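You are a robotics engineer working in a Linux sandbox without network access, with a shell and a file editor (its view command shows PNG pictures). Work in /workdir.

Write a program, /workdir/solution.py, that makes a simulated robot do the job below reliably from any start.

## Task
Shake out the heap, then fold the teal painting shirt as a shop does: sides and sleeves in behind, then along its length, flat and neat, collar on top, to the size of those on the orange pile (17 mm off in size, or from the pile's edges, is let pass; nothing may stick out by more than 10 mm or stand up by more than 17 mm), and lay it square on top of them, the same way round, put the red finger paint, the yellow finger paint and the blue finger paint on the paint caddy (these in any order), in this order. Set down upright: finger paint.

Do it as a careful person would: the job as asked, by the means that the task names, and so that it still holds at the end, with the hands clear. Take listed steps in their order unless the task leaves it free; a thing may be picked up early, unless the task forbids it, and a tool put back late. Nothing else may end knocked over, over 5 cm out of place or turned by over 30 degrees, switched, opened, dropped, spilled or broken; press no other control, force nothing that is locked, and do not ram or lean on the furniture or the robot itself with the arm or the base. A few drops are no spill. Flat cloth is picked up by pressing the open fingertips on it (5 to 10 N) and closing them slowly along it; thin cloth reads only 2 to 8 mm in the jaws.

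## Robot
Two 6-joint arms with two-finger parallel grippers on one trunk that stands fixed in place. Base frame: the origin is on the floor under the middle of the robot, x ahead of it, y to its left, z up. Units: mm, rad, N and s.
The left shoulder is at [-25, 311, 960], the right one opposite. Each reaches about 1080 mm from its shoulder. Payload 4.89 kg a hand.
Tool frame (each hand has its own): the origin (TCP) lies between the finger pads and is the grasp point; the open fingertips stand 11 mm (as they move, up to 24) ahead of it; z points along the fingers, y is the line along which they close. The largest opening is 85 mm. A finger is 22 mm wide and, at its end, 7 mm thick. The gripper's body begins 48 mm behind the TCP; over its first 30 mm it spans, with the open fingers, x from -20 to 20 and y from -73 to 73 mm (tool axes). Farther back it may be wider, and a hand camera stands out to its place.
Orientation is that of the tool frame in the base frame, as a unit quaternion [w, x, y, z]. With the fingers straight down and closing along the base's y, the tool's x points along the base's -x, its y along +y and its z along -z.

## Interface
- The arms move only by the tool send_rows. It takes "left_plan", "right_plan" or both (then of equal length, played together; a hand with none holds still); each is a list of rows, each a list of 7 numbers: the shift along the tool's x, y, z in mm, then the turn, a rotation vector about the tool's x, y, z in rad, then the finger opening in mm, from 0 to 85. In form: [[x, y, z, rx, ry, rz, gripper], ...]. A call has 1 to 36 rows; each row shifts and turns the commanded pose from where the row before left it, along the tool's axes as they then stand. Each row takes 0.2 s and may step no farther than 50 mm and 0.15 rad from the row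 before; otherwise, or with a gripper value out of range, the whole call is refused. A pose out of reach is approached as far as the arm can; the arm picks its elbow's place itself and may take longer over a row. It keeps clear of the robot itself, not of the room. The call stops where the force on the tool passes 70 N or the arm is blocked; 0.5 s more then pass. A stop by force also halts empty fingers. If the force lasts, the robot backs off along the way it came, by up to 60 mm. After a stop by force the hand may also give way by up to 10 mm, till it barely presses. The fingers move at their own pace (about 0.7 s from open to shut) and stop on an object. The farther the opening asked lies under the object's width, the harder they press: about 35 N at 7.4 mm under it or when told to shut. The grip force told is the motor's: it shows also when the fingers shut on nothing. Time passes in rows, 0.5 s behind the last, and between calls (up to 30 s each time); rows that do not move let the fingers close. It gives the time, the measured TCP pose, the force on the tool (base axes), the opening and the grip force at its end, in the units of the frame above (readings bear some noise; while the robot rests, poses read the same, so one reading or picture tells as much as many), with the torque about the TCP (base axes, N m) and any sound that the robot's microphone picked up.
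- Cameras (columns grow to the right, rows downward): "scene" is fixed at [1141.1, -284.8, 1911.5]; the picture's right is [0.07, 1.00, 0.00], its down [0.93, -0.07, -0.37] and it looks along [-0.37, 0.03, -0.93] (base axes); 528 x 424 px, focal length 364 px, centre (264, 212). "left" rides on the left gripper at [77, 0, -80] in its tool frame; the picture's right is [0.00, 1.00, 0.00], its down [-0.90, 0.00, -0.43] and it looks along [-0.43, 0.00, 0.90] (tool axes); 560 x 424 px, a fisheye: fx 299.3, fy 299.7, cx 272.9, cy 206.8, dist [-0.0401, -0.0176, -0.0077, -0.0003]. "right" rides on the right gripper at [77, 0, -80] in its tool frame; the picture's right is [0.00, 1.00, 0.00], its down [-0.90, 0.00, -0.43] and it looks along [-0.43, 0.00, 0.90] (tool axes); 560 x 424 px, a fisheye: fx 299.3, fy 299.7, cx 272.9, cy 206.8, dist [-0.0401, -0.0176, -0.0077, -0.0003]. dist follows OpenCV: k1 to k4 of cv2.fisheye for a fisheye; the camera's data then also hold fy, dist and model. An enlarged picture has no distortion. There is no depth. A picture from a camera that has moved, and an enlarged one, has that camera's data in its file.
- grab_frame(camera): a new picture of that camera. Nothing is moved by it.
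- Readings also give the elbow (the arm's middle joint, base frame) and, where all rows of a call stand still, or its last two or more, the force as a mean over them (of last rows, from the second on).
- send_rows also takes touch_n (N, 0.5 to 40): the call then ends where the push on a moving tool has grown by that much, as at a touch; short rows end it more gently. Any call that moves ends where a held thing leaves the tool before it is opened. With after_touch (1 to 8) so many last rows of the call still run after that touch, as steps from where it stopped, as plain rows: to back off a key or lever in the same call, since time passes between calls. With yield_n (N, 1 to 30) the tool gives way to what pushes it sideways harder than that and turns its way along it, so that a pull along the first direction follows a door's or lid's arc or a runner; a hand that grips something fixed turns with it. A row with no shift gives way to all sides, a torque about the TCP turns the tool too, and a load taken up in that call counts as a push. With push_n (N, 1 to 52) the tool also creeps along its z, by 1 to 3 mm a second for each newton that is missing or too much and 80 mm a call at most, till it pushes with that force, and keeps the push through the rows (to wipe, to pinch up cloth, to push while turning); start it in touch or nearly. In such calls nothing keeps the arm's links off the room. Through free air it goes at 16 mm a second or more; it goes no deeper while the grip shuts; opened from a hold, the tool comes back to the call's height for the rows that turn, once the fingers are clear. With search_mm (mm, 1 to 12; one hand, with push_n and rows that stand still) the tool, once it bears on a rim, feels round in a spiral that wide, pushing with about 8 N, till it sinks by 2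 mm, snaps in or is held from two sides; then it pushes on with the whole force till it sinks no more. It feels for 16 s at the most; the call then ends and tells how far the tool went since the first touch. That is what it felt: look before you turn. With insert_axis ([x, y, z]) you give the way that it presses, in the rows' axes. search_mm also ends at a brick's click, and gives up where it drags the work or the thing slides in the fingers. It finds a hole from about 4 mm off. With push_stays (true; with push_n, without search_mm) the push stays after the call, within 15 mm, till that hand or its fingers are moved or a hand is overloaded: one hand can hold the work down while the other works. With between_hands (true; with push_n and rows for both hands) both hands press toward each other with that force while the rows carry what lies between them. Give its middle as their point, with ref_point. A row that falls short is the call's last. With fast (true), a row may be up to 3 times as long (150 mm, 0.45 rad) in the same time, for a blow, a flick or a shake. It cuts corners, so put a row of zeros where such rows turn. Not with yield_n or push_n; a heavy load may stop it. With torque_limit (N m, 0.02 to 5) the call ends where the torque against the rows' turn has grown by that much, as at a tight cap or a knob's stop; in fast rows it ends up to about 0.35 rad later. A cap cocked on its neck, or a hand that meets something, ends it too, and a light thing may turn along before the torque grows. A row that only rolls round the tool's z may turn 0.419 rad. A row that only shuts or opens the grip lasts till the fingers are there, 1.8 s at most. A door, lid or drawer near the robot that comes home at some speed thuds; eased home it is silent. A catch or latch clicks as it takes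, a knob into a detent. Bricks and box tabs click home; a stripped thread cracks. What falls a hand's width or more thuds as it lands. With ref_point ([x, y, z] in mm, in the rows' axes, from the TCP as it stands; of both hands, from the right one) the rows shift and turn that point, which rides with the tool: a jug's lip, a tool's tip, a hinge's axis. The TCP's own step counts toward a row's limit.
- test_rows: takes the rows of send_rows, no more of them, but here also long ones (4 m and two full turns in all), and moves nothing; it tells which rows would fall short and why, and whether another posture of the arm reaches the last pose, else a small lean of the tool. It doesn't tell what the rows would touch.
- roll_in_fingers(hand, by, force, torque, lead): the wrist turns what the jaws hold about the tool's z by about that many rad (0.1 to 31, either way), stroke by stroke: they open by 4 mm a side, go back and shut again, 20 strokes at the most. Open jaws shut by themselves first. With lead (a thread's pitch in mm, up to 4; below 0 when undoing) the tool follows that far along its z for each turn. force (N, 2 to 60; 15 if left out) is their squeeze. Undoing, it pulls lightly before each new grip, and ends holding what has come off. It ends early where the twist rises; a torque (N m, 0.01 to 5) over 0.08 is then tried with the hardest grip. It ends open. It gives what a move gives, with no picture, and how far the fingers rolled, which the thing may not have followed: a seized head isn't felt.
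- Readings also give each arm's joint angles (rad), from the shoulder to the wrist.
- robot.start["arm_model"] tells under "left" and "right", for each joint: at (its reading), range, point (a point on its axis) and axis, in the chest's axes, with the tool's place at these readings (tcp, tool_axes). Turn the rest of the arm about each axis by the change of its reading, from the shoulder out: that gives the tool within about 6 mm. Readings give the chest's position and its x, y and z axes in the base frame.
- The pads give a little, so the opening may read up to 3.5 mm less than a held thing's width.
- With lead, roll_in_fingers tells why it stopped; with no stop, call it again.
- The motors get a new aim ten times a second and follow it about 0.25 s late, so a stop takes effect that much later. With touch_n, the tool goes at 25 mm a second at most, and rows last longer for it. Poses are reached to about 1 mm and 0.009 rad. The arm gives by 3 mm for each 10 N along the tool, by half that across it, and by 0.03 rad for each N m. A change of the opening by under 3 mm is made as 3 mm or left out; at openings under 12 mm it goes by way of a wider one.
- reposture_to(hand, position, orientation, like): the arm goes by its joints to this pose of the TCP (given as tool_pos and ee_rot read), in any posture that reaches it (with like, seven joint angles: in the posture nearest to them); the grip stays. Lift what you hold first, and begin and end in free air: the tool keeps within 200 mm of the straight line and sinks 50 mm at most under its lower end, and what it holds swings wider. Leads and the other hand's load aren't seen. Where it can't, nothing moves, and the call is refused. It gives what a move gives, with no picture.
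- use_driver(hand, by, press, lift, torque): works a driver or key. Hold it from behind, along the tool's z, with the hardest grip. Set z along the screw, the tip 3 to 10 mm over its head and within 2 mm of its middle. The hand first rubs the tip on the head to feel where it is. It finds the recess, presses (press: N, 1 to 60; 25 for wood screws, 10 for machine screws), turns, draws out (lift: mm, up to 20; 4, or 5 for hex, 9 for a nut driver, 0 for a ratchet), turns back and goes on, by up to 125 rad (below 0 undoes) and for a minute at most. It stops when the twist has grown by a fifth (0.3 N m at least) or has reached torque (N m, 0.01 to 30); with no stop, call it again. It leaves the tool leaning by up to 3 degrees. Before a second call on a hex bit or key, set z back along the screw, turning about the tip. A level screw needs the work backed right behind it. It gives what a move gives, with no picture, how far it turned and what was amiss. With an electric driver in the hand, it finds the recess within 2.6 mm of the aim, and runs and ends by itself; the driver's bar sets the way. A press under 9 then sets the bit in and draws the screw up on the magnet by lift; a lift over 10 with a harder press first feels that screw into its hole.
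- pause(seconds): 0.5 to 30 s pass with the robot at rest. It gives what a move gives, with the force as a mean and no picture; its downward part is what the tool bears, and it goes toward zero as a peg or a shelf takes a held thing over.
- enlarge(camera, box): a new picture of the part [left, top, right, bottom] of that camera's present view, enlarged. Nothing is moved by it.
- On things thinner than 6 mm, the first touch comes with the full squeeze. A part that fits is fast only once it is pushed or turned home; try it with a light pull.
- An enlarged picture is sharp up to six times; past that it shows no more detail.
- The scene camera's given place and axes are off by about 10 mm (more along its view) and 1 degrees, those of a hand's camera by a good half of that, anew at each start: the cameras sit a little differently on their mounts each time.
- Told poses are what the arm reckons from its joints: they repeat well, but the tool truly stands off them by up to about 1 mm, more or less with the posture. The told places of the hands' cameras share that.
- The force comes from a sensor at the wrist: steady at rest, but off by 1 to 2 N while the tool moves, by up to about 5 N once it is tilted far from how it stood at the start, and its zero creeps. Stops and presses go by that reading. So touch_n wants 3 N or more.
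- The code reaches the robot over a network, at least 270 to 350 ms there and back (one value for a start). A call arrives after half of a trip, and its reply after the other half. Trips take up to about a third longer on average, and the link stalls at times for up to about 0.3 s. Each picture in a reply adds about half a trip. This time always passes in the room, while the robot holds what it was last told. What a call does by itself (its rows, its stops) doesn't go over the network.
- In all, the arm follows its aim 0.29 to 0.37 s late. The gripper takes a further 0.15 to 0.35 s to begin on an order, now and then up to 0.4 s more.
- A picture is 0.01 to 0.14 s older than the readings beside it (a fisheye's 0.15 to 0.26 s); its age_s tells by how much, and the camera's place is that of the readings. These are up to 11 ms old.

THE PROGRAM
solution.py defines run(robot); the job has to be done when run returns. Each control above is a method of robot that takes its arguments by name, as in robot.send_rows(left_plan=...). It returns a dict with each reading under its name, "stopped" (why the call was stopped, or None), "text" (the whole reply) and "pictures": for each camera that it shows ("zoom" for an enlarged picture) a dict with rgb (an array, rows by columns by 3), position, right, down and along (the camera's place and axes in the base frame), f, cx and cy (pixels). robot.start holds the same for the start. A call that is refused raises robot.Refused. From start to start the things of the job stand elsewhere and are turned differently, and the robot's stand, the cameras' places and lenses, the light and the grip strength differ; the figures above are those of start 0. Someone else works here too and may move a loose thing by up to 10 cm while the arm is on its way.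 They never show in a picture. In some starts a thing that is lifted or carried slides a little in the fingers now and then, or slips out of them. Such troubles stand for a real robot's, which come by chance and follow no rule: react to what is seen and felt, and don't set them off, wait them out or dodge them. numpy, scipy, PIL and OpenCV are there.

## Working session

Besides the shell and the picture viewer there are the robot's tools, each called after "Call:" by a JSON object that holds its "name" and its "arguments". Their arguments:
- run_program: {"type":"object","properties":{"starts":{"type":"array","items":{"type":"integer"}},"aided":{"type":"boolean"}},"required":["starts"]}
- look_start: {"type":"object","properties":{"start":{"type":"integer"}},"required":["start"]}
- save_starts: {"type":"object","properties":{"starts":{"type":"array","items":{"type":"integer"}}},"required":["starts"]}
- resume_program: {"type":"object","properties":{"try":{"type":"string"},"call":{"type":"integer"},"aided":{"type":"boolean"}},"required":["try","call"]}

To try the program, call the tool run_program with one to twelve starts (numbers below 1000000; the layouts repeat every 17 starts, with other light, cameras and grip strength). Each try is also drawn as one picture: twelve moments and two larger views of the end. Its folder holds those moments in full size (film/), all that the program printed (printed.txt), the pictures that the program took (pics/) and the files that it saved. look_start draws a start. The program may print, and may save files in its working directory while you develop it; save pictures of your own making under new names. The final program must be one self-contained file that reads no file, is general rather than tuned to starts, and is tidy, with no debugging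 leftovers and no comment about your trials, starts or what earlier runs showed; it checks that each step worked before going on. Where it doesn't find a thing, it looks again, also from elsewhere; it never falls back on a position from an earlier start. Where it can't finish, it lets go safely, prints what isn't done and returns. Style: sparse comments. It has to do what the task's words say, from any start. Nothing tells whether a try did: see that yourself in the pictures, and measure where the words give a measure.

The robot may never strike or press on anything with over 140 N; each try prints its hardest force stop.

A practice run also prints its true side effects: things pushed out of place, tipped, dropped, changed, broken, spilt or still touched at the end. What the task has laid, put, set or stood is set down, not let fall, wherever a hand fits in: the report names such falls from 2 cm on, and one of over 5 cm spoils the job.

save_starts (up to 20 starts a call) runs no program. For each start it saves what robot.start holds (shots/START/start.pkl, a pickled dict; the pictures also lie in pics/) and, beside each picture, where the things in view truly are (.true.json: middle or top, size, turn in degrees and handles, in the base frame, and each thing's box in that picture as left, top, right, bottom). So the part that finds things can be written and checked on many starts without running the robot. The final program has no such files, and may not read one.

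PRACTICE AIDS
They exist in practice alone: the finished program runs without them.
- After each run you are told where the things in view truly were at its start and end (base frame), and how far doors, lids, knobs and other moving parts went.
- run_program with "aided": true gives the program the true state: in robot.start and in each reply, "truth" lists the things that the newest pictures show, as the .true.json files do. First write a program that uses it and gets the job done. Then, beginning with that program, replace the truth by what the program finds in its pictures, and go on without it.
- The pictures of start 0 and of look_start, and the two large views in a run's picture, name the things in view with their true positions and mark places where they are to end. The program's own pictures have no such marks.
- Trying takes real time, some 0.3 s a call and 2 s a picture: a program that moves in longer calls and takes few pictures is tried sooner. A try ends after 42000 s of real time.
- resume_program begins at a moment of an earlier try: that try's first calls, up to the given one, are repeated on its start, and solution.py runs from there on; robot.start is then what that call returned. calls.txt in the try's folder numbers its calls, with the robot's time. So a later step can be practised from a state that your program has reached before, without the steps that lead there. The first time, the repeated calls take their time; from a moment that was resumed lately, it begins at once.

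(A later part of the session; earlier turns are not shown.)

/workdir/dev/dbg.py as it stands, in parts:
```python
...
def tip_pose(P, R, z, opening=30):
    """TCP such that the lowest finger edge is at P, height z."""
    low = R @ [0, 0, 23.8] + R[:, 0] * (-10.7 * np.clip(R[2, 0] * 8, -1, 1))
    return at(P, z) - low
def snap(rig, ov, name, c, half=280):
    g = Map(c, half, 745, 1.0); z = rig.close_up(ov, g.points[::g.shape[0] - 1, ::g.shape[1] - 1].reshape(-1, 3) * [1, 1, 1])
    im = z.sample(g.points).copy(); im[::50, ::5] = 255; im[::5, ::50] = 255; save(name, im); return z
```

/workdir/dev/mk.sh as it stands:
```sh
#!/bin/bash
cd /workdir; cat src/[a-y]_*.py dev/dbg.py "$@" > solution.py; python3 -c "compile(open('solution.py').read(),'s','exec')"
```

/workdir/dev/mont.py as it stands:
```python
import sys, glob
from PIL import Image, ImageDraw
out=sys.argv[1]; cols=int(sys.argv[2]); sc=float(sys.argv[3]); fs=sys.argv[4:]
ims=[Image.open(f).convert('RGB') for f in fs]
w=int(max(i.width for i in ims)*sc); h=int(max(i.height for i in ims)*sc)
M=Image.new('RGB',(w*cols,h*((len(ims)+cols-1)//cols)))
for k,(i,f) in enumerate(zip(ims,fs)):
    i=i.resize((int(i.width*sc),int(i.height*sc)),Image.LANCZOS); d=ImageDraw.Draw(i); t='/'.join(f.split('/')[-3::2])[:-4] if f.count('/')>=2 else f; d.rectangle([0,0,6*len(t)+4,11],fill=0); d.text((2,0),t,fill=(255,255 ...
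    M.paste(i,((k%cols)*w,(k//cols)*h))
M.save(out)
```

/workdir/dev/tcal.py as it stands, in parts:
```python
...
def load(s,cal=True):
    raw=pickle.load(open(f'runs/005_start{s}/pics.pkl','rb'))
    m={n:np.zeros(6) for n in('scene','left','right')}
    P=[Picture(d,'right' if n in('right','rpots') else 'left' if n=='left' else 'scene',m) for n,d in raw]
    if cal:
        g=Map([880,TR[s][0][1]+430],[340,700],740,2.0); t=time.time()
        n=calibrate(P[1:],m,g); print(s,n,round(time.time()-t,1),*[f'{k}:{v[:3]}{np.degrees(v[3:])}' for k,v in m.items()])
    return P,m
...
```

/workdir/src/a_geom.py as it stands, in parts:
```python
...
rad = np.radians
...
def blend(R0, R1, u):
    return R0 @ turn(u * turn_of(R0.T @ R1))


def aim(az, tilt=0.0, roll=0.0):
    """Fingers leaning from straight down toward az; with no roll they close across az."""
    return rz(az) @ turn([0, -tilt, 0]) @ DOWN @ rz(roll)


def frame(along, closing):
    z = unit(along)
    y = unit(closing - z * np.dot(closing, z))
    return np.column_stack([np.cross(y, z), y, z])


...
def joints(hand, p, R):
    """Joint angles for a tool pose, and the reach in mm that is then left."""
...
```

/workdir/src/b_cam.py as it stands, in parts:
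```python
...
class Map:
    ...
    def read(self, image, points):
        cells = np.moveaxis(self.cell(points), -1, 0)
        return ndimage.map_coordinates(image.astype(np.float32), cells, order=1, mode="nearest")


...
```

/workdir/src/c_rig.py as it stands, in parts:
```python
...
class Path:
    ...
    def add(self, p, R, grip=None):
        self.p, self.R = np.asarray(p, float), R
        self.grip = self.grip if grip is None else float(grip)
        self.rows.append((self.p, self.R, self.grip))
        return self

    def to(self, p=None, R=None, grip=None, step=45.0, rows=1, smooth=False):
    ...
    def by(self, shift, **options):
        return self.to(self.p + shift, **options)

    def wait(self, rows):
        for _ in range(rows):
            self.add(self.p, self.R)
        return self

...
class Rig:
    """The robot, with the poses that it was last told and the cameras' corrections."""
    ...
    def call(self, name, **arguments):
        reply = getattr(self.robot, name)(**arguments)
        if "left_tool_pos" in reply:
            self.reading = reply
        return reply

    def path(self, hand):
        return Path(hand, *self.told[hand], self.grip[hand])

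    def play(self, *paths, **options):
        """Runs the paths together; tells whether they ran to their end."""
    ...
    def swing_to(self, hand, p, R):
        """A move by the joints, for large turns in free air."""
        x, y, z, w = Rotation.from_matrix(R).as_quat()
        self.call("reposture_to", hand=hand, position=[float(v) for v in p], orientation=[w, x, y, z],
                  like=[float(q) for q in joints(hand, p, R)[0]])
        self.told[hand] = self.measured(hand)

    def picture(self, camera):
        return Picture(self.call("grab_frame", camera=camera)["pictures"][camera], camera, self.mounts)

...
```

View /workdir/start0/pics/000_scene.png

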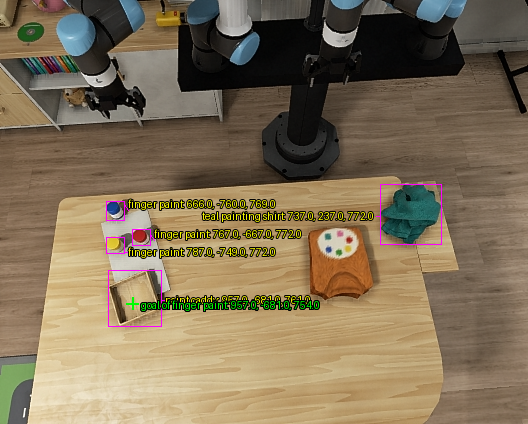

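```bash
cd /workdir; python3 - <<'E'
import json
for t in json.load(open('shots/0/pics/000_scene.true.json'))['things']: print(t)
E
python3 dev/mont.py /tmp/m.png 3 1.0 runs/004_start{0,1,4,9,16,2,5,12,14}/pics/03*_zoom.png; cat runs/004_start0/log.txt | cut -c1-230 | tail -32
```

```text
{'name': 'teal painting shirt', 'centre': [737.0, 237.0, 772.0], 'corners': [[666.0, 334.0, 744.0], [633.0, 240.0, 751.0], [786.0, 121.0, 752.0], [847.0, 215.0, 746.0]], 'top_z': 848.0, 'own_corners': [[652.0, 223.0, 742.0], [729.0, 241.0, 741.0], [783.0, 137.0, 741.0], [681.0, 311.0, 741.0]], 'lies_open': 0.21, 'neck': [826.0, 207.0, 742.0], 'box': [380, 184, 441, 244]}
{'name': 'finger paint', 'centre': [767.0, -667.0, 772.0], 'size': [42.0, 42.0, 52.0], 'yaw': -73.0, 'tilt': 0, 'foot_top_z': [746.0, 798.0], 'box': [132, 229, 150, 245]}
{'name': 'paint caddy', 'centre': [957.0, -681.0, 761.0], 'size': [130.0, 125.0, 30.0], 'yaw': 20.0, 'tilt': 0, 'foot_top_z': [746.0, 776.0], 'box': [108, 270, 161, 326]}
{'name': 'finger paint', 'centre': [787.0, -749.0, 772.0], 'size': [42.0, 42.0, 52.0], 'yaw': -73.0, 'tilt': 0, 'foot_top_z': [746.0, 798.0], 'box': [106, 237, 124, 253]}
{'name': 'finger paint', 'centre': [666.0, -760.0, 769.0], 'size': [42.0, 42.0, 52.0], 'yaw': -111.0, 'tilt': 14, 'foot_top_z': [737.0, 802.0], 'box': [106, 201, 124, 220]}
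11 grab_f r5 t=None 
     T [535, 23, 798] [533, -32, 957] [500, -1, 1273] [500, -54, 820] [481, 55, 1045] 0.1 1287.0
12 grab_f r6 t=None 
     T [537, 21, 798] [533, -34, 957] [500, -1, 1273] [498, -54, 820] [483, 55, 1045] 0.1 1287.0
13 send_r r42 t=34.4  | r [498, -112, 832] F[2, -3, 0] o70.3
     T [535, 24, 798] [534, -32, 957] [500, -1, 1273] [501, -53, 820] [480, 54, 1045] 0.1 1287.0
14 grab_f r5 t=None 
     T [535, 24, 798] [534, -32, 957] [500, -1, 1273] [501, -54, 820] [480, 54, 1045] 0.1 1287.0
15 send_r r21 t=36.5  | r [501, -40, 832] F[2, -3, 0] o70.3
     T [532, 27, 798] [534, -29, 957] [500, -1, 1273] [501, -53, 820] [479, 54, 1045] 0.09 1287.0
16 send_r r38 t=39.0  | r [501, -40, 832] F[2, -4, 0] o2.7
     T [533, 25, 798] [530, -32, 957] [500, -1, 1273] [502, -52, 819] [480, 53, 1044] 0.09 1287.0
17 send_r r20 t=40.2  | l [500, -1, 1299] F[0, 0, -1] o3.4 | r [501, -42, 833] F[2, -2, 0] o2.7
     T [534, 23, 797] [531, -33, 956] [500, -2, 1272] [502, -53, 820] [480, 53, 1043] 0.09 1286.0
18 grab_f r6 t=None 
     T [533, 24, 797] [531, -33, 956] [500, -2, 1272] [502, -53, 820] [481, 52, 1043] 0.09 1286.0
19 grab_f r9 t=None 
     T [533, 24, 797] [531, -33, 956] [500, -2, 1272] [502, -53, 820] [481, 52, 1043] 0.09 1286.0
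20 send_r r95 t=46.4  | l [512, -150, 849] F[1, 0, 1] o3.4 | r [510, -560, 850] F[1, 1, 0] o2.7
     T [520, -549, 563] [524, -242, 526] [523, -165, 829] [511, -578, 856] [473, -366, 737] 0.22 890.0
21 send_r r83 t=50.3  | l [910, -149, 771] F[1, 0, 2] o3.4 | r [911, -558, 771] F[-1, 1, 0] o3.4
     T [635, -525, 742] [633, -205, 751] [924, -160, 751] [907, -574, 780] [812, -353, 746] 0.69 806.0
22 send_r r31 t=52.0  | l [910, -149, 771] F[0, 0, 2] o40.3 | r [911, -558, 772] F[0, 0, 2] o40.3
     T [635, -525, 742] [633, -205, 751] [917, -164, 750] [901, -581, 748] [812, -353, 746] 0.7 780.0
23 send_r r17 t=55.8  | l [600, 49, 998] F[1, 0, 1] o40.3 | r [600, -600, 999] F[0, 0, 0] o40.3
     T [635, -525, 742] [633, -205, 751] [917, -163, 749] [899, -582, 745] [812, -353, 746] 0.7 774.0
24 enlarg r1 t=None 
     T [635, -525, 742] [633, -205, 751] [917, -163, 749] [899, -582, 745] [812, -353, 746] 0.7 774.0
25 pause r2 t=59.1 
     T [635, -525, 742] [633, -205, 751] [917, -163, 749] [899, -582, 745] [812, -353, 746] 0.7 774.0
26 pause r2 t=62.0 
     T [635, -525, 742] [633, -205, 751] [917, -163, 749] [899, -582, 745] [812, -353, 746] 0.7 774.0
```

View /tmp/m.png

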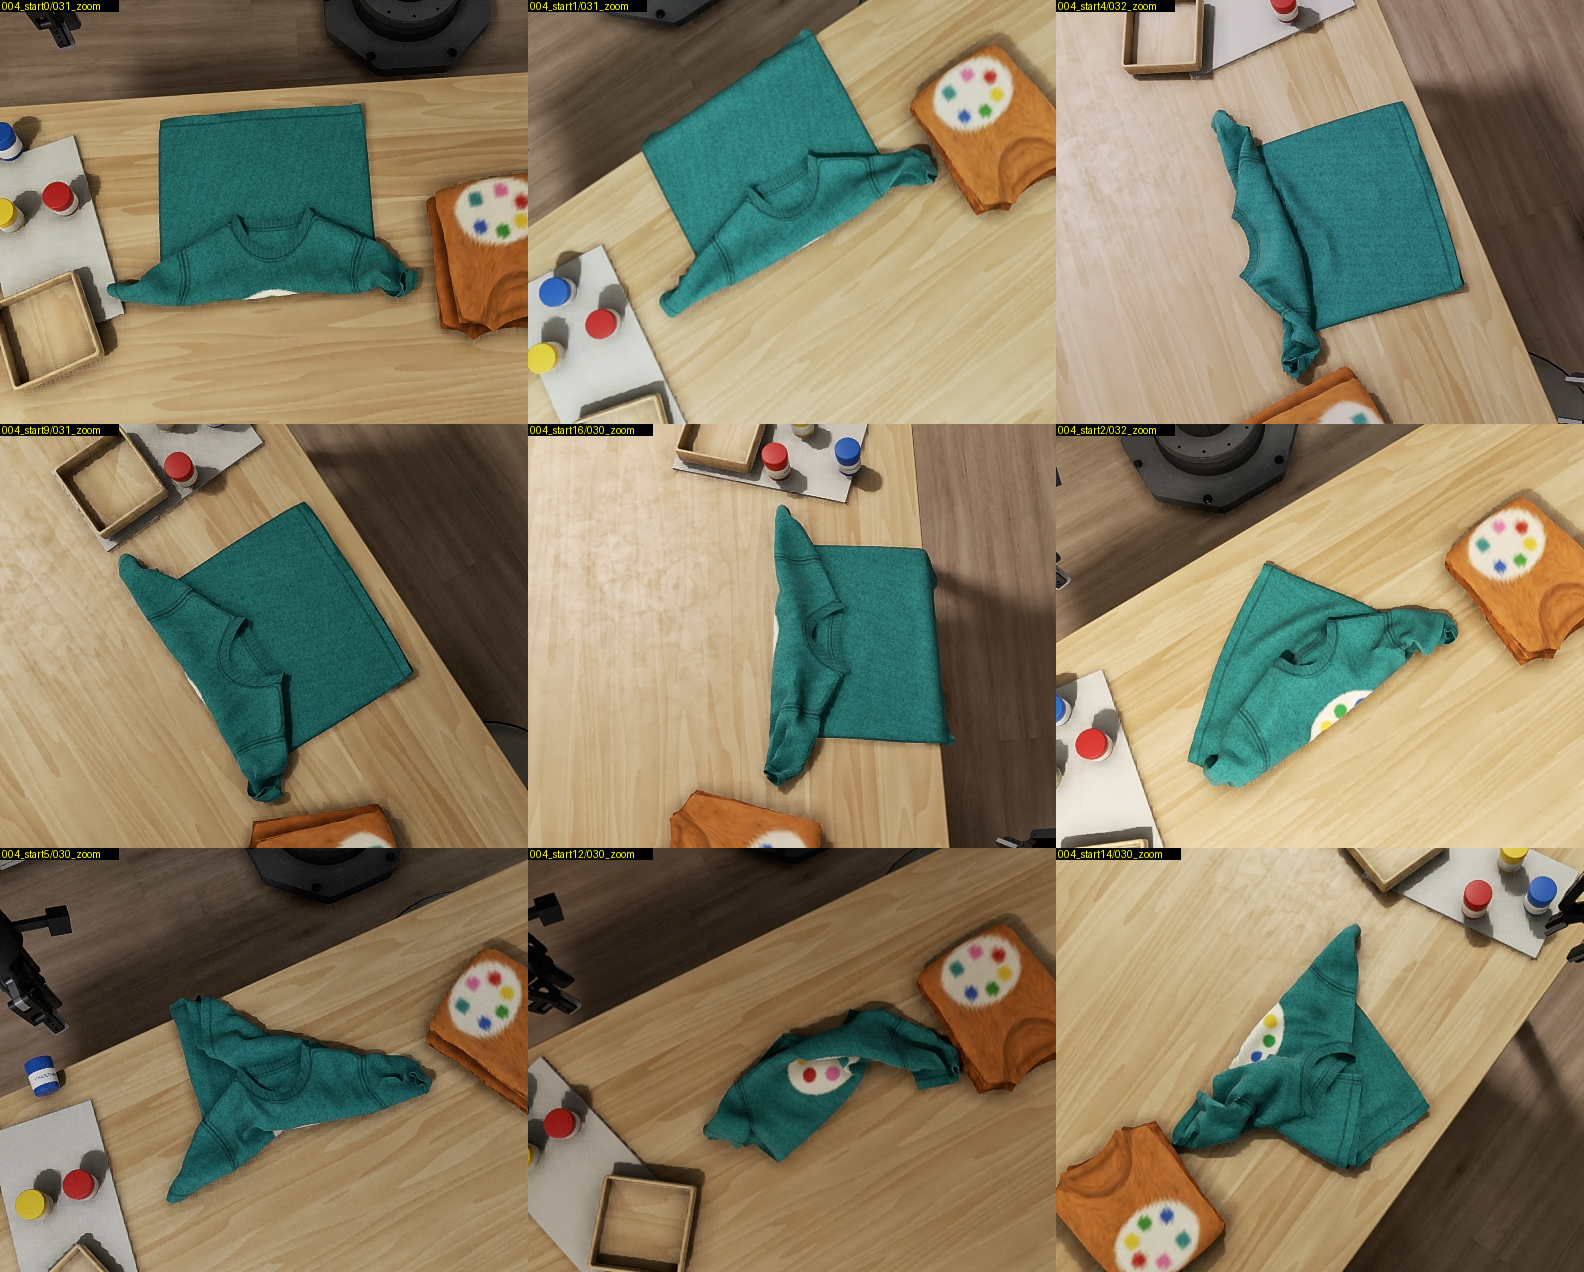

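View /workdir/runs/004_start0/film.png

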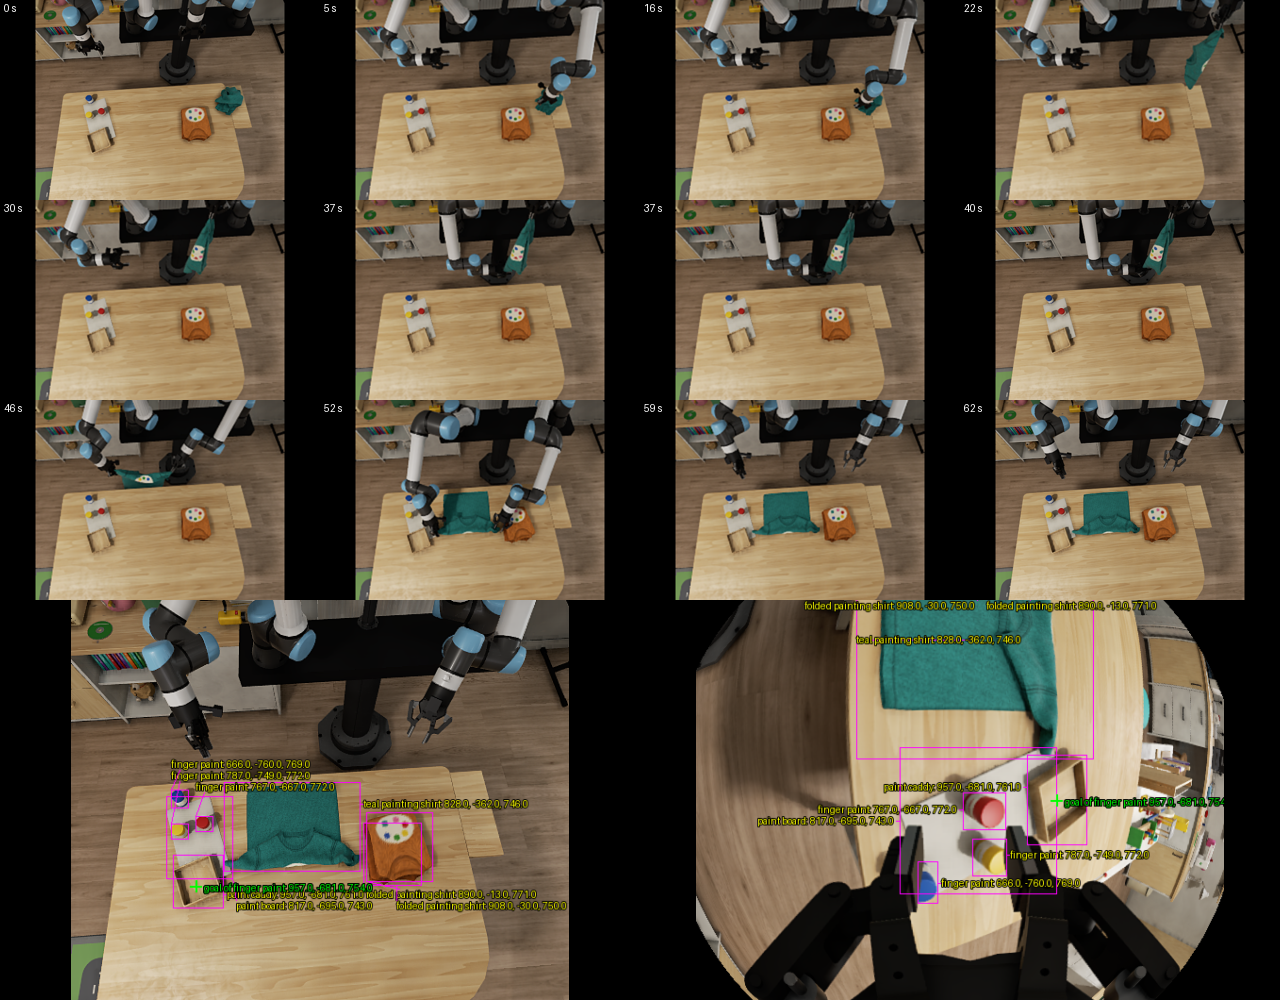

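```bash
cd /workdir; ls runs/007_start0 runs/007_start0/pics; python3 dev/mont.py /tmp/m.png 3 1.0 runs/007_start0/s[123].png runs/004_start0/pics/01[258]_right.png runs/004_start0/pics/023_scene.png runs/004_start0/pics/024_right.png; cut -c1-200 runs/007_start0/log.txt | tail -14
python3 - <<'E'
import json,numpy as np
for s in range(17):
    T=json.load(open(f'shots/{s}/pics/000_scene.true.json'))['things']
    P=[t for t in T if 'folded' in t['name']]
    p=max(P,key=lambda t:t['centre'][2]); c=np.array(p['centre'][:2]); y=np.radians(p['yaw']+90); d=np.array([np.cos(y),np.sin(y)])
    if d[0]<0:d=-d
    f=c+d*112
    print(s,c,round(np.degrees(np.arctan2(d[1],d[0]))),'far R',int(np.linalg.norm(f-[60,-420])),'L',int(np.linalg.norm(f-[60,420])),' centre R',int(np.linalg.norm(c-[60,-420])),'L',int(np.linalg.norm(c-[60,420])))
E
```

```text
runs/007_start0:
calls.txt
film
film.png
log.txt
pics
printed.txt
s1.png
s2.png
s3.png
solution.py

runs/007_start0/pics:
033_zoom.json
033_zoom.png
034_scene.json
034_scene.png
061_right.json
061_right.png
062_zoom.json
062_zoom.png
065_zoom.json
065_zoom.png
068_zoom.json
068_zoom.png
    one 1mm 1.7
16 send r1 t=82.6 |r[600,-601,1004]F[0,1,0]o30.0
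17 send r2 t=85.3 |r[600,-601,1007]F[0,1,1]o0.0
    4x.5 at 0 2.7
18 send r3 t=88.9 |r[826,-353,781]F[0,1,0]o30.0
19 send r11 t=90.8 |r[826,-353,769]F[-1,1,2]o30.0
20 send r52 t=96.7 |r[826,-353,769]F[0,1,3]o2.3 T[638,-525,742][634,-205,751][907,-163,749][898,-581,744][815,-353,755] 0.68 774
21 send r13 t=98.3 |r[840,-353,798]F[-1,0,0]o2.3 T[638,-525,742][634,-205,751][907,-163,749][897,-581,745][829,-352,784] 0.69 784
22 grab r3 t=None 
23 enla r3 t=None 
24 send r21 t=102.4 |r[1030,-355,779]F[-2,1,1]o2.3 T[673,-521,742][673,-206,752][937,-190,755][921,-558,749][1025,-354,762] 0.79 784
25 enla r5 t=None  T[673,-521,742][673,-206,752][937,-190,755][920,-558,749][1025,-354,762] 0.79 784
26 send r23 t=108.1 |r[600,-549,1000]F[-1,1,0]o25.5 T[706,-521,742][707,-206,752][972,-190,756][953,-558,749][1059,-361,765] 0.79 787
27 enla r1 t=None Traceback (most recent call last):
  File "<stdin>", line 5, in <module>
ValueError: max() iterable argument is empty
```

View /tmp/m.png

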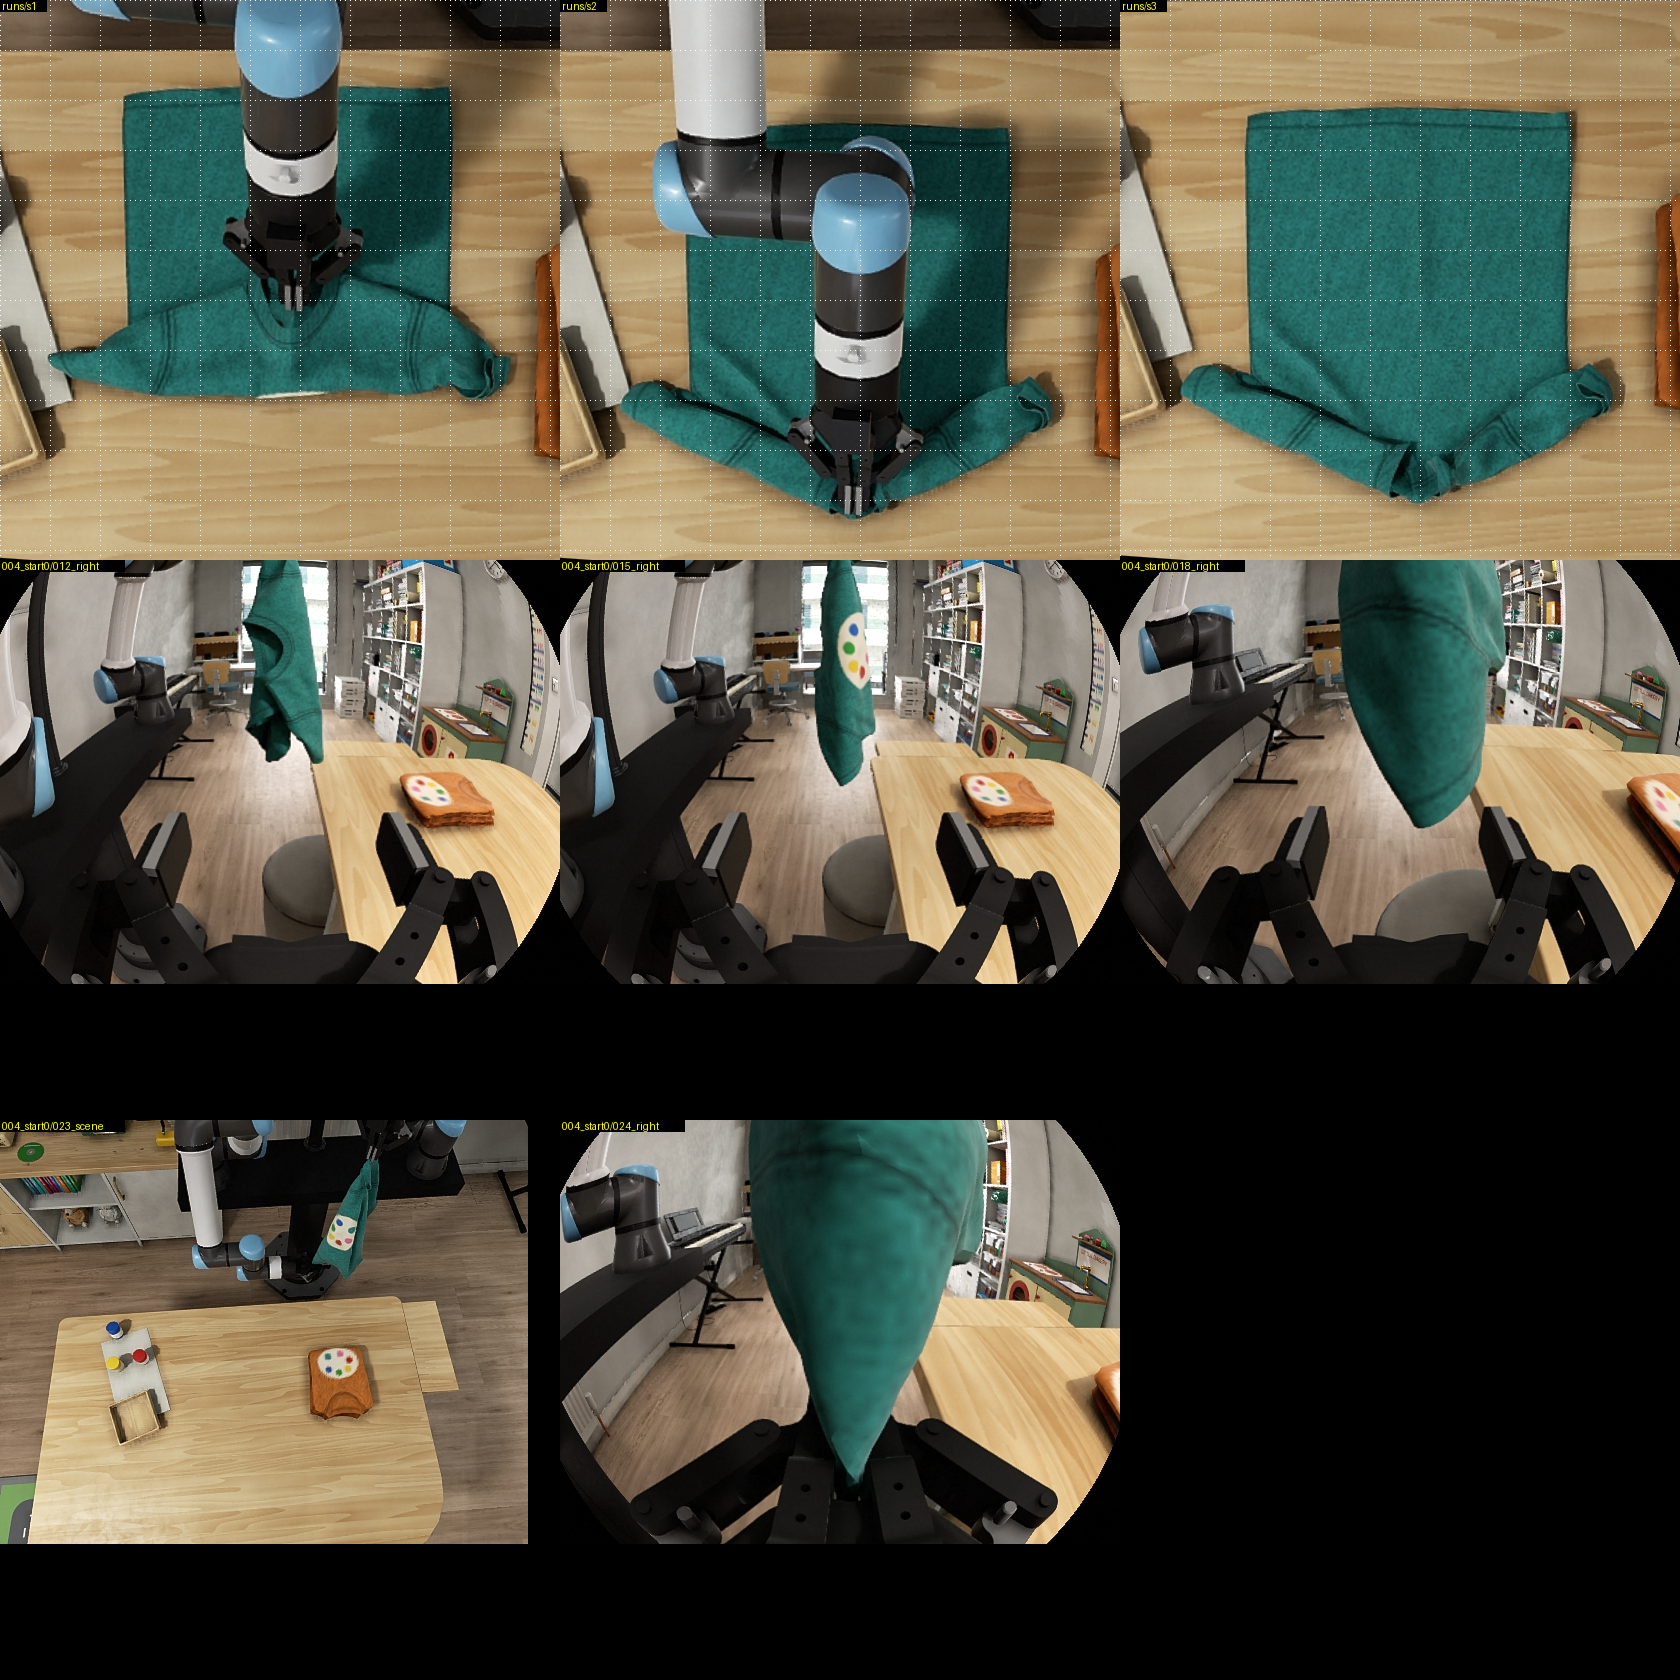

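```bash
cd /workdir; cat runs/004_start0/printed.txt | tail -5 | cut -c1-600; sed -n 1,40p dev/tpile.py; ls runs/005_start17; head -c 1500 runs/005_start17/log.txt
```

```text
exec(open('dev/tcal.py').read().split("if __name__")[0])
import json
PT={17:(891,-37,-90),20:(901,-95,-97),22:(837,-130,-61),24:(901,204,-76),28:(837,-50,-105),30:(883,233,-85),31:(886,71,-104)}
ims=[];ALL={}
for s,(x,y,a) in PT.items():
    P,m=load(s); ALL[s]=m
    u=heading(rad(a+90)); v=np.cross(UP,u)
    I,J=np.meshgrid(np.arange(-140,140.),np.arange(-125,125.),indexing='ij')
    pts=np.array([x,y,781.])+I[...,None]*u+J[...,None]*v
    col=[]
    for p in (P[2],P[8]):
        im=p.sample(pts).copy(); cv2.rectangle(im,(125-95,140-115),(125+94,140+114),(255,255,255),1); col.append(im)
    ims.append(np.vstack(col))
pickle.dump(ALL,open('dev/mounts005.pkl','wb'))
top=np.hstack(ims[:6])
row=[]
for s,c in((0,(828,-362)),(9,(831,-365)),(4,(825,-135))):
    import glob
    f=sorted(glob.glob(f'runs/004_start{s}/pics/*zoom.json'))[-1]; d=json.load(open(f)); d['rgb']=cv2.imread(f[:-4]+'png')[...,::-1]
    p=Picture(d,'scene',{'scene':np.zeros(6)}); g=Map((c[0]-30,c[1]),250,745); im=p.sample(g.points).copy()
    im[::50,::5]=255; im[::5,::50]=255; row.append(im)
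cv2.imwrite('pics/a.png',np.vstack([top,np.hstack(row)])[...,::-1])
calls.txt
film
film.png
log.txt
pics
pics.pkl
printed.txt
solution.py
1 enlarg r1 t=None 
     T [652, 223, 742] [729, 241, 741] [783, 137, 741] [681, 311, 741] [826, 207, 742] 0.21 848.0
2 enlarg r1 t=None 
     T [652, 223, 742] [729, 241, 741] [783, 137, 741] [681, 311, 741] [826, 207, 742] 0.21 848.0
3 enlarg r1 t=None 
     T [652, 223, 742] [729, 241, 741] [783, 137, 741] [681, 311, 741] [826, 207, 742] 0.21 848.0
4 enlarg r1 t=None 
     T [652, 223, 742] [729, 241, 741] [783, 137, 741] [681, 311, 741] [826, 207, 742] 0.21 848.0
(array([-0.15187572,  0.20387622,  0.        ,  2.00412781,  2.6436189 ,
        1.54494294,  1.34077982]), np.float64(376.11517924458457)) (array([0.19932163, 0.17885245, 0.        , 1.92674028, 2.54146545,
       1.55010021, 1.3518595 ]), np.float64(349.905761200325))
5 send_r r3 t=5.5  | l [626, 164, 1001] F[1, 0, -1] o85.1 | r [668, -370, 966] F[-1, 0, 0] o85.1
     T [652, 223, 742] [729, 241, 741] [783, 137, 741] [681, 311, 741] [826, 207, 742] 0.21 848.0
6 grab_f r2 t=None 
     T [652, 223, 742] [729, 241, 741] [783, 137, 741] [681, 311, 741] [826, 207, 742] 0.21 848.0
7 grab_f r1 t=None 
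     T [652, 223, 742] [729, 241, 741] [783, 137, 741] [681, 311, 741] [826, 207, 742] 0.21 848.0
(array([-9.06700133e-02,  3.09506692e-01,  0.00000000e+00,  1.41619846e+00,
        1.90023808e+00,  1.57079633e+00, -5.01799944e-18]), np.float64(196.03618458180267)) (array([2.48308915e-01, 3.37793077e-01, 0.00000000e+00, 1.28055332e+00,
       1.79287932e+00, 1.57079633e+00, 3.67050977e-17]), np.float64(161.52622618416592
```

```bash
cd /workdir; for s in 2 5 12 14 4; do echo == $s; grep -A1 -E "^(9|1[0-9]|2[01]) send" runs/004_start$s/log.txt | grep -v '^--' | tr -d ' ' | cut -c1-120 | paste - - | sed -n '2,12p'; done; python3 dev/mont.py /tmp/m.png 4 0.7 $(for s in 2 5 12 14; do ls runs/004_start$s/pics/*_right.png | sed -n '2,5p'; done)
```

```text
== 2
13send_rr31t=29.6|r[517,-90,835]F[2,0,-1]o70.4	T[514,43,796][498,-41,956][502,-3,1257][514,-32,823][458,32,1047]0.11281.0
15send_rr19t=31.8|r[514,-21,835]F[2,-1,0]o70.0	T[514,43,796][499,-41,956][502,-3,1257][514,-33,823][458,31,1047]0.11281.0
16send_rr42t=34.9|r[514,-20,835]F[2,-1,-1]o3.6	T[522,51,796][498,-39,956][502,-3,1257][512,-31,825][457,32,1047]0.11281.0
17send_rr36t=36.9|l[501,1,1295]F[0,0,-1]o2.0|r[515,-24,838]F[1,0,-1]o3.6	T[520,42,792][502,-42,952][504,-2,1253][513,-36,828][463,34,1042]0.11276.0
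20send_rr105t=43.2|l[540,40,850]F[-1,-1,0]o2.0|r[542,-370,851]F[0,0,0]o3.6	T[552,-385,772][527,-176,578][549,10,821][540,-384,857][530,-191,737]0.24892.0
21send_rr106t=46.8|l[899,40,779]F[-1,0,1]o2.0|r[894,-368,778]F[0,0,0]o3.6	T[865,-406,742][660,-157,752][910,16,755][889,-381,785][809,-174,755]0.46816.0
== 5
13send_rr53t=28.2|r[508,-107,835]F[-1,-1,0]o69.9	T[499,52,804][466,1,958][501,-2,1272][505,-50,823][466,53,1043]0.11285.0
15send_rr23t=30.3|r[506,-39,835]F[-1,-1,1]o70.5	T[497,55,805][465,1,959][501,-2,1272][504,-47,822][466,53,1044]0.11285.0
16send_rr32t=32.3|r[506,-39,835]F[0,-1,1]o3.1	T[489,64,806][463,1,959][501,-2,1272][504,-48,823][461,52,1044]0.11285.0
17send_rr26t=33.7|l[501,-5,1296]F[0,0,0]o2.3|r[505,-42,837]F[0,-1,1]o3.1	T[494,52,801][465,-5,955][502,-7,1268][504,-52,825][472,48,1039]0.11281.0
20send_rr26t=36.0|l[501,-12,1285]F[-1,0,0]o2.3|r[505,-46,837]F[-1,-1,0]o3.1	T[496,41,790][466,-13,944][502,-14,1257][504,-56,825][474,41,1029]0.11271.0
21send_rr137t=42.2|l[832,-264,771]F[-1,-1,4]o2.3|r[831,-671,772]F[-1,0,0]o3.1	T[576,-561,723][758,-554,757][847,-276,750][827,-685,778][726,-465,755]0.4800.0
== 12
13send_rr61t=30.6|r[489,-101,832]F[-7,0,4]o69.9	T[549,2,799][492,-51,958][501,-1,1274][492,-45,821][485,70,1049]0.11287.0
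15send_rr24t=32.5|r[492,-33,833]F[-7,1,4]o69.9	T[549,2,799][492,-51,958][501,-1,1274][491,-45,821][485,70,1049]0.11288.0
16send_rr43t=35.1|r[493,-33,833]F[-8,1,4]o2.1	T[542,5,798][494,-52,958][501,-1,1274][493,-42,821][479,69,1049]0.11288.0
17send_rr28t=36.5|l[500,-5,1294]F[0,0,0]o3.6|r[493,-38,836]F[-7,1,4]o2.1	T[537,-1,794][493,-59,952][502,-6,1268][494,-47,824][492,64,1042]0.11281.0
20send_rr25t=38.6|l[501,-6,1290]F[0,0,0]o3.6|r[493,-40,836]F[-7,1,4]o2.1	T[533,-4,791][491,-63,950][503,-8,1264][493,-49,824][494,61,1038]0.11277.0
21send_rr110t=43.3|l[871,-134,830]F[-1,1,-1]o3.6|r[864,-495,785]F[-1,-1,2]o2.1	T[814,-494,742][808,-401,769][885,-144,809][863,-509,789][789,-296,742]0.26831.0
== 14
13send_rr31t=33.0|r[508,-94,834]F[1,-1,1]o70.0	T[512,30,796][467,-24,958][503,-16,1258][507,-35,822][465,33,1047]0.091282.0
15send_rr19t=35.1|r[507,-23,834]F[-1,-1,1]o70.4	T[512,30,796][467,-24,958][503,-16,1258][507,-35,822][465,33,1047]0.091282.0
16send_rr35t=37.9|r[507,-23,834]F[-1,-1,1]o2.4	T[513,33,796][471,-25,957][503,-16,1258][507,-35,821][464,33,1047]0.091282.0
17send_rr25t=39.5|l[500,-2,1294]F[1,0,0]o2.0|r[508,-29,838]F[0,-1,0]o2.4	T[511,24,790][472,-30,952][503,-18,1252][507,-41,825][468,30,1040]0.091276.0
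20send_rr30t=42.4|l[501,-4,1280]F[0,0,0]o2.0|r[508,-35,838]F[-1,0,1]o2.4	T[513,20,776][473,-36,939][503,-20,1238][507,-47,825][475,26,1026]0.091262.0
21send_rr87t=47.2|l[902,-67,794]F[1,0,1]o2.0|r[890,-444,776]F[-1,1,-1]o2.8	T[630,-302,742][735,-279,749][902,-88,777][886,-460,781][770,-249,753]0.45808.0
== 4
13send_rr44t=33.0|r[479,-63,836]F[0,-2,1]o70.4	T[498,72,804][471,2,960][501,0,1276][478,-4,824][447,-77,1053]0.111295.0
15send_rr26t=35.1|r[478,8,837]F[0,-3,1]o70.4	T[486,92,808][468,15,960][501,0,1276][472,26,825][467,-76,1050]0.121295.0
16send_rr54t=38.2|r[478,8,836]F[0,-2,1]o3.1	T[482,98,808][461,21,961][501,0,1276][477,22,823][470,-77,1050]0.111295.0
17send_rr67t=41.5|l[506,36,1179]F[0,0,0]o2.5|r[495,-177,977]F[0,0,1]o3.1	T[521,-65,702][494,88,850][516,31,1158][495,-174,958][523,-52,945]0.171180.0
20send_rr64t=45.9|l[508,60,850]F[1,1,0]o2.5|r[509,-350,849]F[-1,0,0]o3.1	T[522,-303,535][528,2,527][518,47,832][508,-358,832][531,-155,770]0.21864.0
21send_rr70t=49.8|l[910,62,772]F[-1,0,4]o2.5|r[910,-350,770]F[-1,0,0]o3.1	T[618,-282,742][642,38,751][925,52,752][917,-361,757][928,-143,742]0.7781.0
```

View /tmp/m.png

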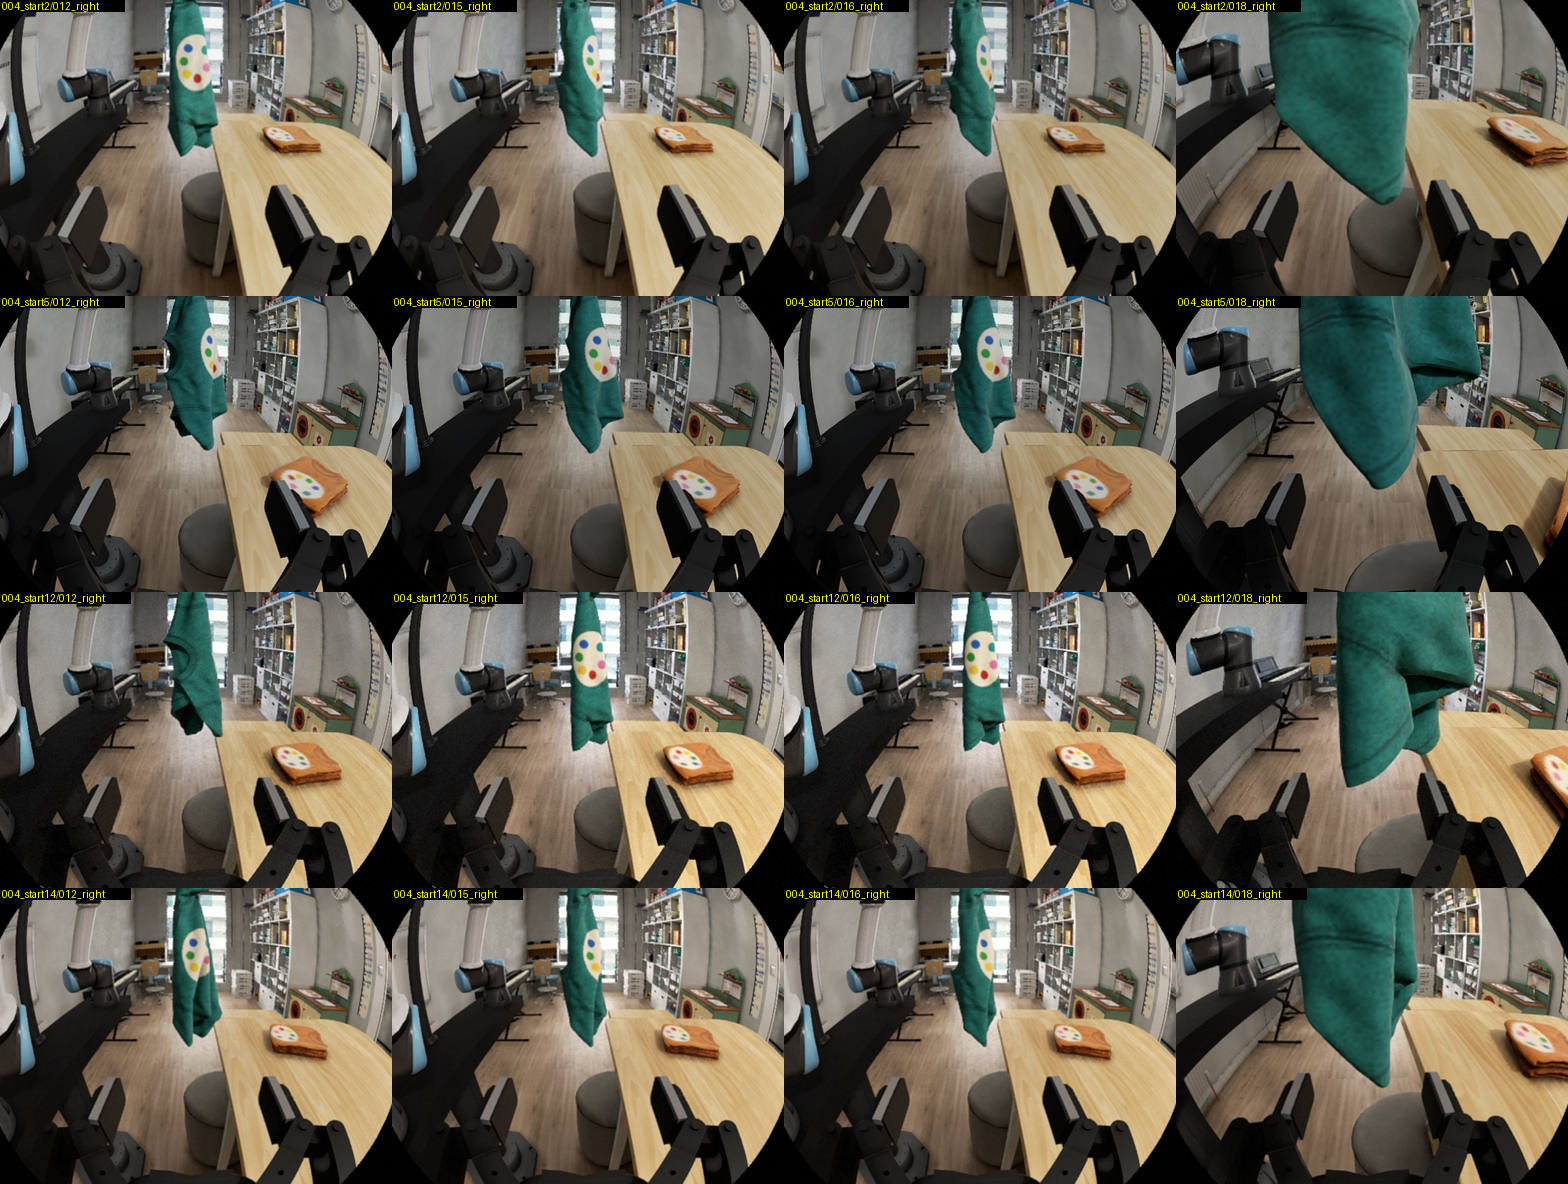

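```bash
cd /workdir
cat > dev/e6.py <<'E'

def pinch(rig, P, R, op, z=739.5, shut=0, h='right'):
    rig.play(rig.path(h).to(tip_pose(P, R, 790), R, op).to(tip_pose(P, R, 750), step=25).to(tip_pose(P, R, z), rows=3).wait(1))
    rig.play(rig.path(h).to(grip=shut))
def arc(path, P, Q, R0, R1, h, z1, n=10):
    for u in np.arange(1, n + 1) / n:
        w = (1 - np.cos(np.pi * u)) / 2
        R = blend(R0, R1, u)
        path.add(tip_pose(np.array(P) + (np.array(Q) - P) * w, R, 741 + h * np.sin(np.pi * u) + (z1 - 741) * u), R)
    return path
def run(robot):
    rig = Rig(robot); ov = rig.picture('scene'); C = [760, -365]
    R = aim(0)
    P = [660, -517]; Q = [660, -393]
    pinch(rig, P, R, 30)
    rig.play(arc(rig.path('right'), P, Q, R, R, 50, 752)); rig.picture('right')
    rig.play(rig.path('right').to(grip=25).by([0, 0, 60]).to([620, -620, 900]))
    snap(rig, ov, 's1', C, 200)
    R = aim(0, 0, rad(90))
    P = [660, -220]; Q = [660, -330]
    pinch(rig, P, R, 26, shut=4)
    rig.play(arc(rig.path('right'), P, Q, R, R, 45, 752)); rig.picture('right')
    rig.play(rig.path('right').to(grip=25).by([0, 0, 60]).to([620, -620, 900]))
    snap(rig, ov, 's2', C, 200)
    rig.swing_to('right', [500, -365, 850], frame([1, 0, 0], [0, -1, 0]))
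    rig.picture('right')
    z = rig.call('enlarge', camera='right', box=[140, 200, 420, 424])
E
dev/mk.sh dev/e6.py; python3 - <<'E'
exec(open('/workdir/src/a_geom.py').read())
print(frame([1,0,0],[0,-1,0]), joints('right',[500,-365,850],frame([1,0,0],[0,-1,0])), joints('right',[500,-365,850],frame([1,0,0],[0,1,0])))
E
```

```text
[[-0.  0.  1.]
 [ 0. -1.  0.]
 [ 1.  0.  0.]] (array([-0.43937495,  1.37581075,  0.        ,  2.49487714, -0.84170109,
        1.13142138,  3.14159265]), np.float64(555.5176870224377)) (array([-4.39374948e-01,  1.37581075e+00,  0.00000000e+00,  2.49487714e+00,
       -8.41701089e-01,  1.13142138e+00, -2.60466371e-17]), np.float64(555.5176870224377))
```

```bash
cd /workdir; sed -i 's/rig.swing_to(.right., \[500, -365, 850\], frame(\[1, 0, 0\], \[0, -1, 0\]))/rig.swing_to("right", [560, -365, 840], aim(0, rad(90)))/; s/box=\[140, 200, 420, 424\]/box=[120, 0, 440, 200]/' dev/e6.py; dev/mk.sh dev/e6.py; python3 - <<'E'
import pickle
s=pickle.load(open('/workdir/shots/0/start.pkl','rb'))
for j in s['arm_model']['right']['joints'] if 'joints' in s['arm_model']['right'] else s['arm_model']['right']: print(j)
E
```

```text
at
range
point
axis
slides
tcp
tool_axes
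```

Call:
{"name": "resume_program", "arguments": {"try": "004_start0", "call": 24, "aided": true}}

```text
start 0: the program crashed; ended at 85 s after 14 calls; force stops 0; side effects: none; picture: runs/008_start0/film.png
truly, at the start (base frame, mm): teal painting shirt middle [737.0, 237.0, 772.0], its own corners (two of the hem, then the upper outer ends) [[652.0, 223.0, 742.0], [729.0, 241.0, 741.0], [783.0, 137.0, 741.0], [681.0, 311.0, 741.0]], the middle of its top edge [826.0, 207.0, 742.0], 21% lying open; finger paint middle [767.0, -667.0, 772.0], turned -73.0 degrees; paint caddy middle [957.0, -681.0, 761.0], turned 20.0 degrees; finger paint middle [787.0, -749.0, 772.0], turned -73.0 degrees; finger paint middle [666.0, -760.0, 769.0], turned -111.0 degrees
truly, at the end (base frame, mm): teal painting shirt middle [805.0, -366.0, 749.0], its own corners (two of the hem, then the upper outer ends) [[635.0, -399.0, 758.0], [643.0, -332.0, 747.0], [848.0, -170.0, 748.0], [852.0, -578.0, 741.0]], the middle of its top edge [799.0, -355.0, 746.0], 51% lying open; finger paint middle [767.0, -667.0, 772.0], turned -73.0 degrees; paint caddy middle [957.0, -681.0, 761.0], turned 20.0 degrees; finger paint middle [787.0, -749.0, 772.0], turned -73.0 degrees; finger paint middle [666.0, -760.0, 769.0], turned -111.0 degrees; paint board middle [817.0, -695.0, 743.0], turned -73.0 degrees; folded painting shirt middle [890.0, -13.0, 771.0], turned -84.0 degrees; folded painting shirt middle [908.0, -30.0, 750.0], turned -88.0 degrees
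Traceback (most recent call last):
  File "solution.py", line 438, in run
    rig.swing_to("right", [560, -365, 840], aim(0, rad(90)))
    ~~~~~~~~~~~~^^^^^^^^^^^^^^^^^^^^^^^^^^^^^^^^^^^^^^^^^^^^
  File "solution.py", line 372, in swing_to
    self.call("reposture_to", hand=hand, position=[float(v) for v in p], orientation=[w, x, y, z],
    ~~~~~~~~~^^^^^^^^^^^^^^^^^^^^^^^^^^^^^^^^^^^^^^^^^^^^^^^^^^^^^^^^^^^^^^^^^^^^^^^^^^^^^^^^^^^^^
  File "solution.py", line 397, in _logged
    t = time.time(); o = _call(s, name, **k); l = s.reading; s.n = getattr(s, 'n', 0) + 1
                         ~~~~~^^^^^^^^^^^^^^
  File "solution.py", line 336, in call
    reply = getattr(self.robot, name)(**arguments)
Refused: it found no way there; nothing moved
```

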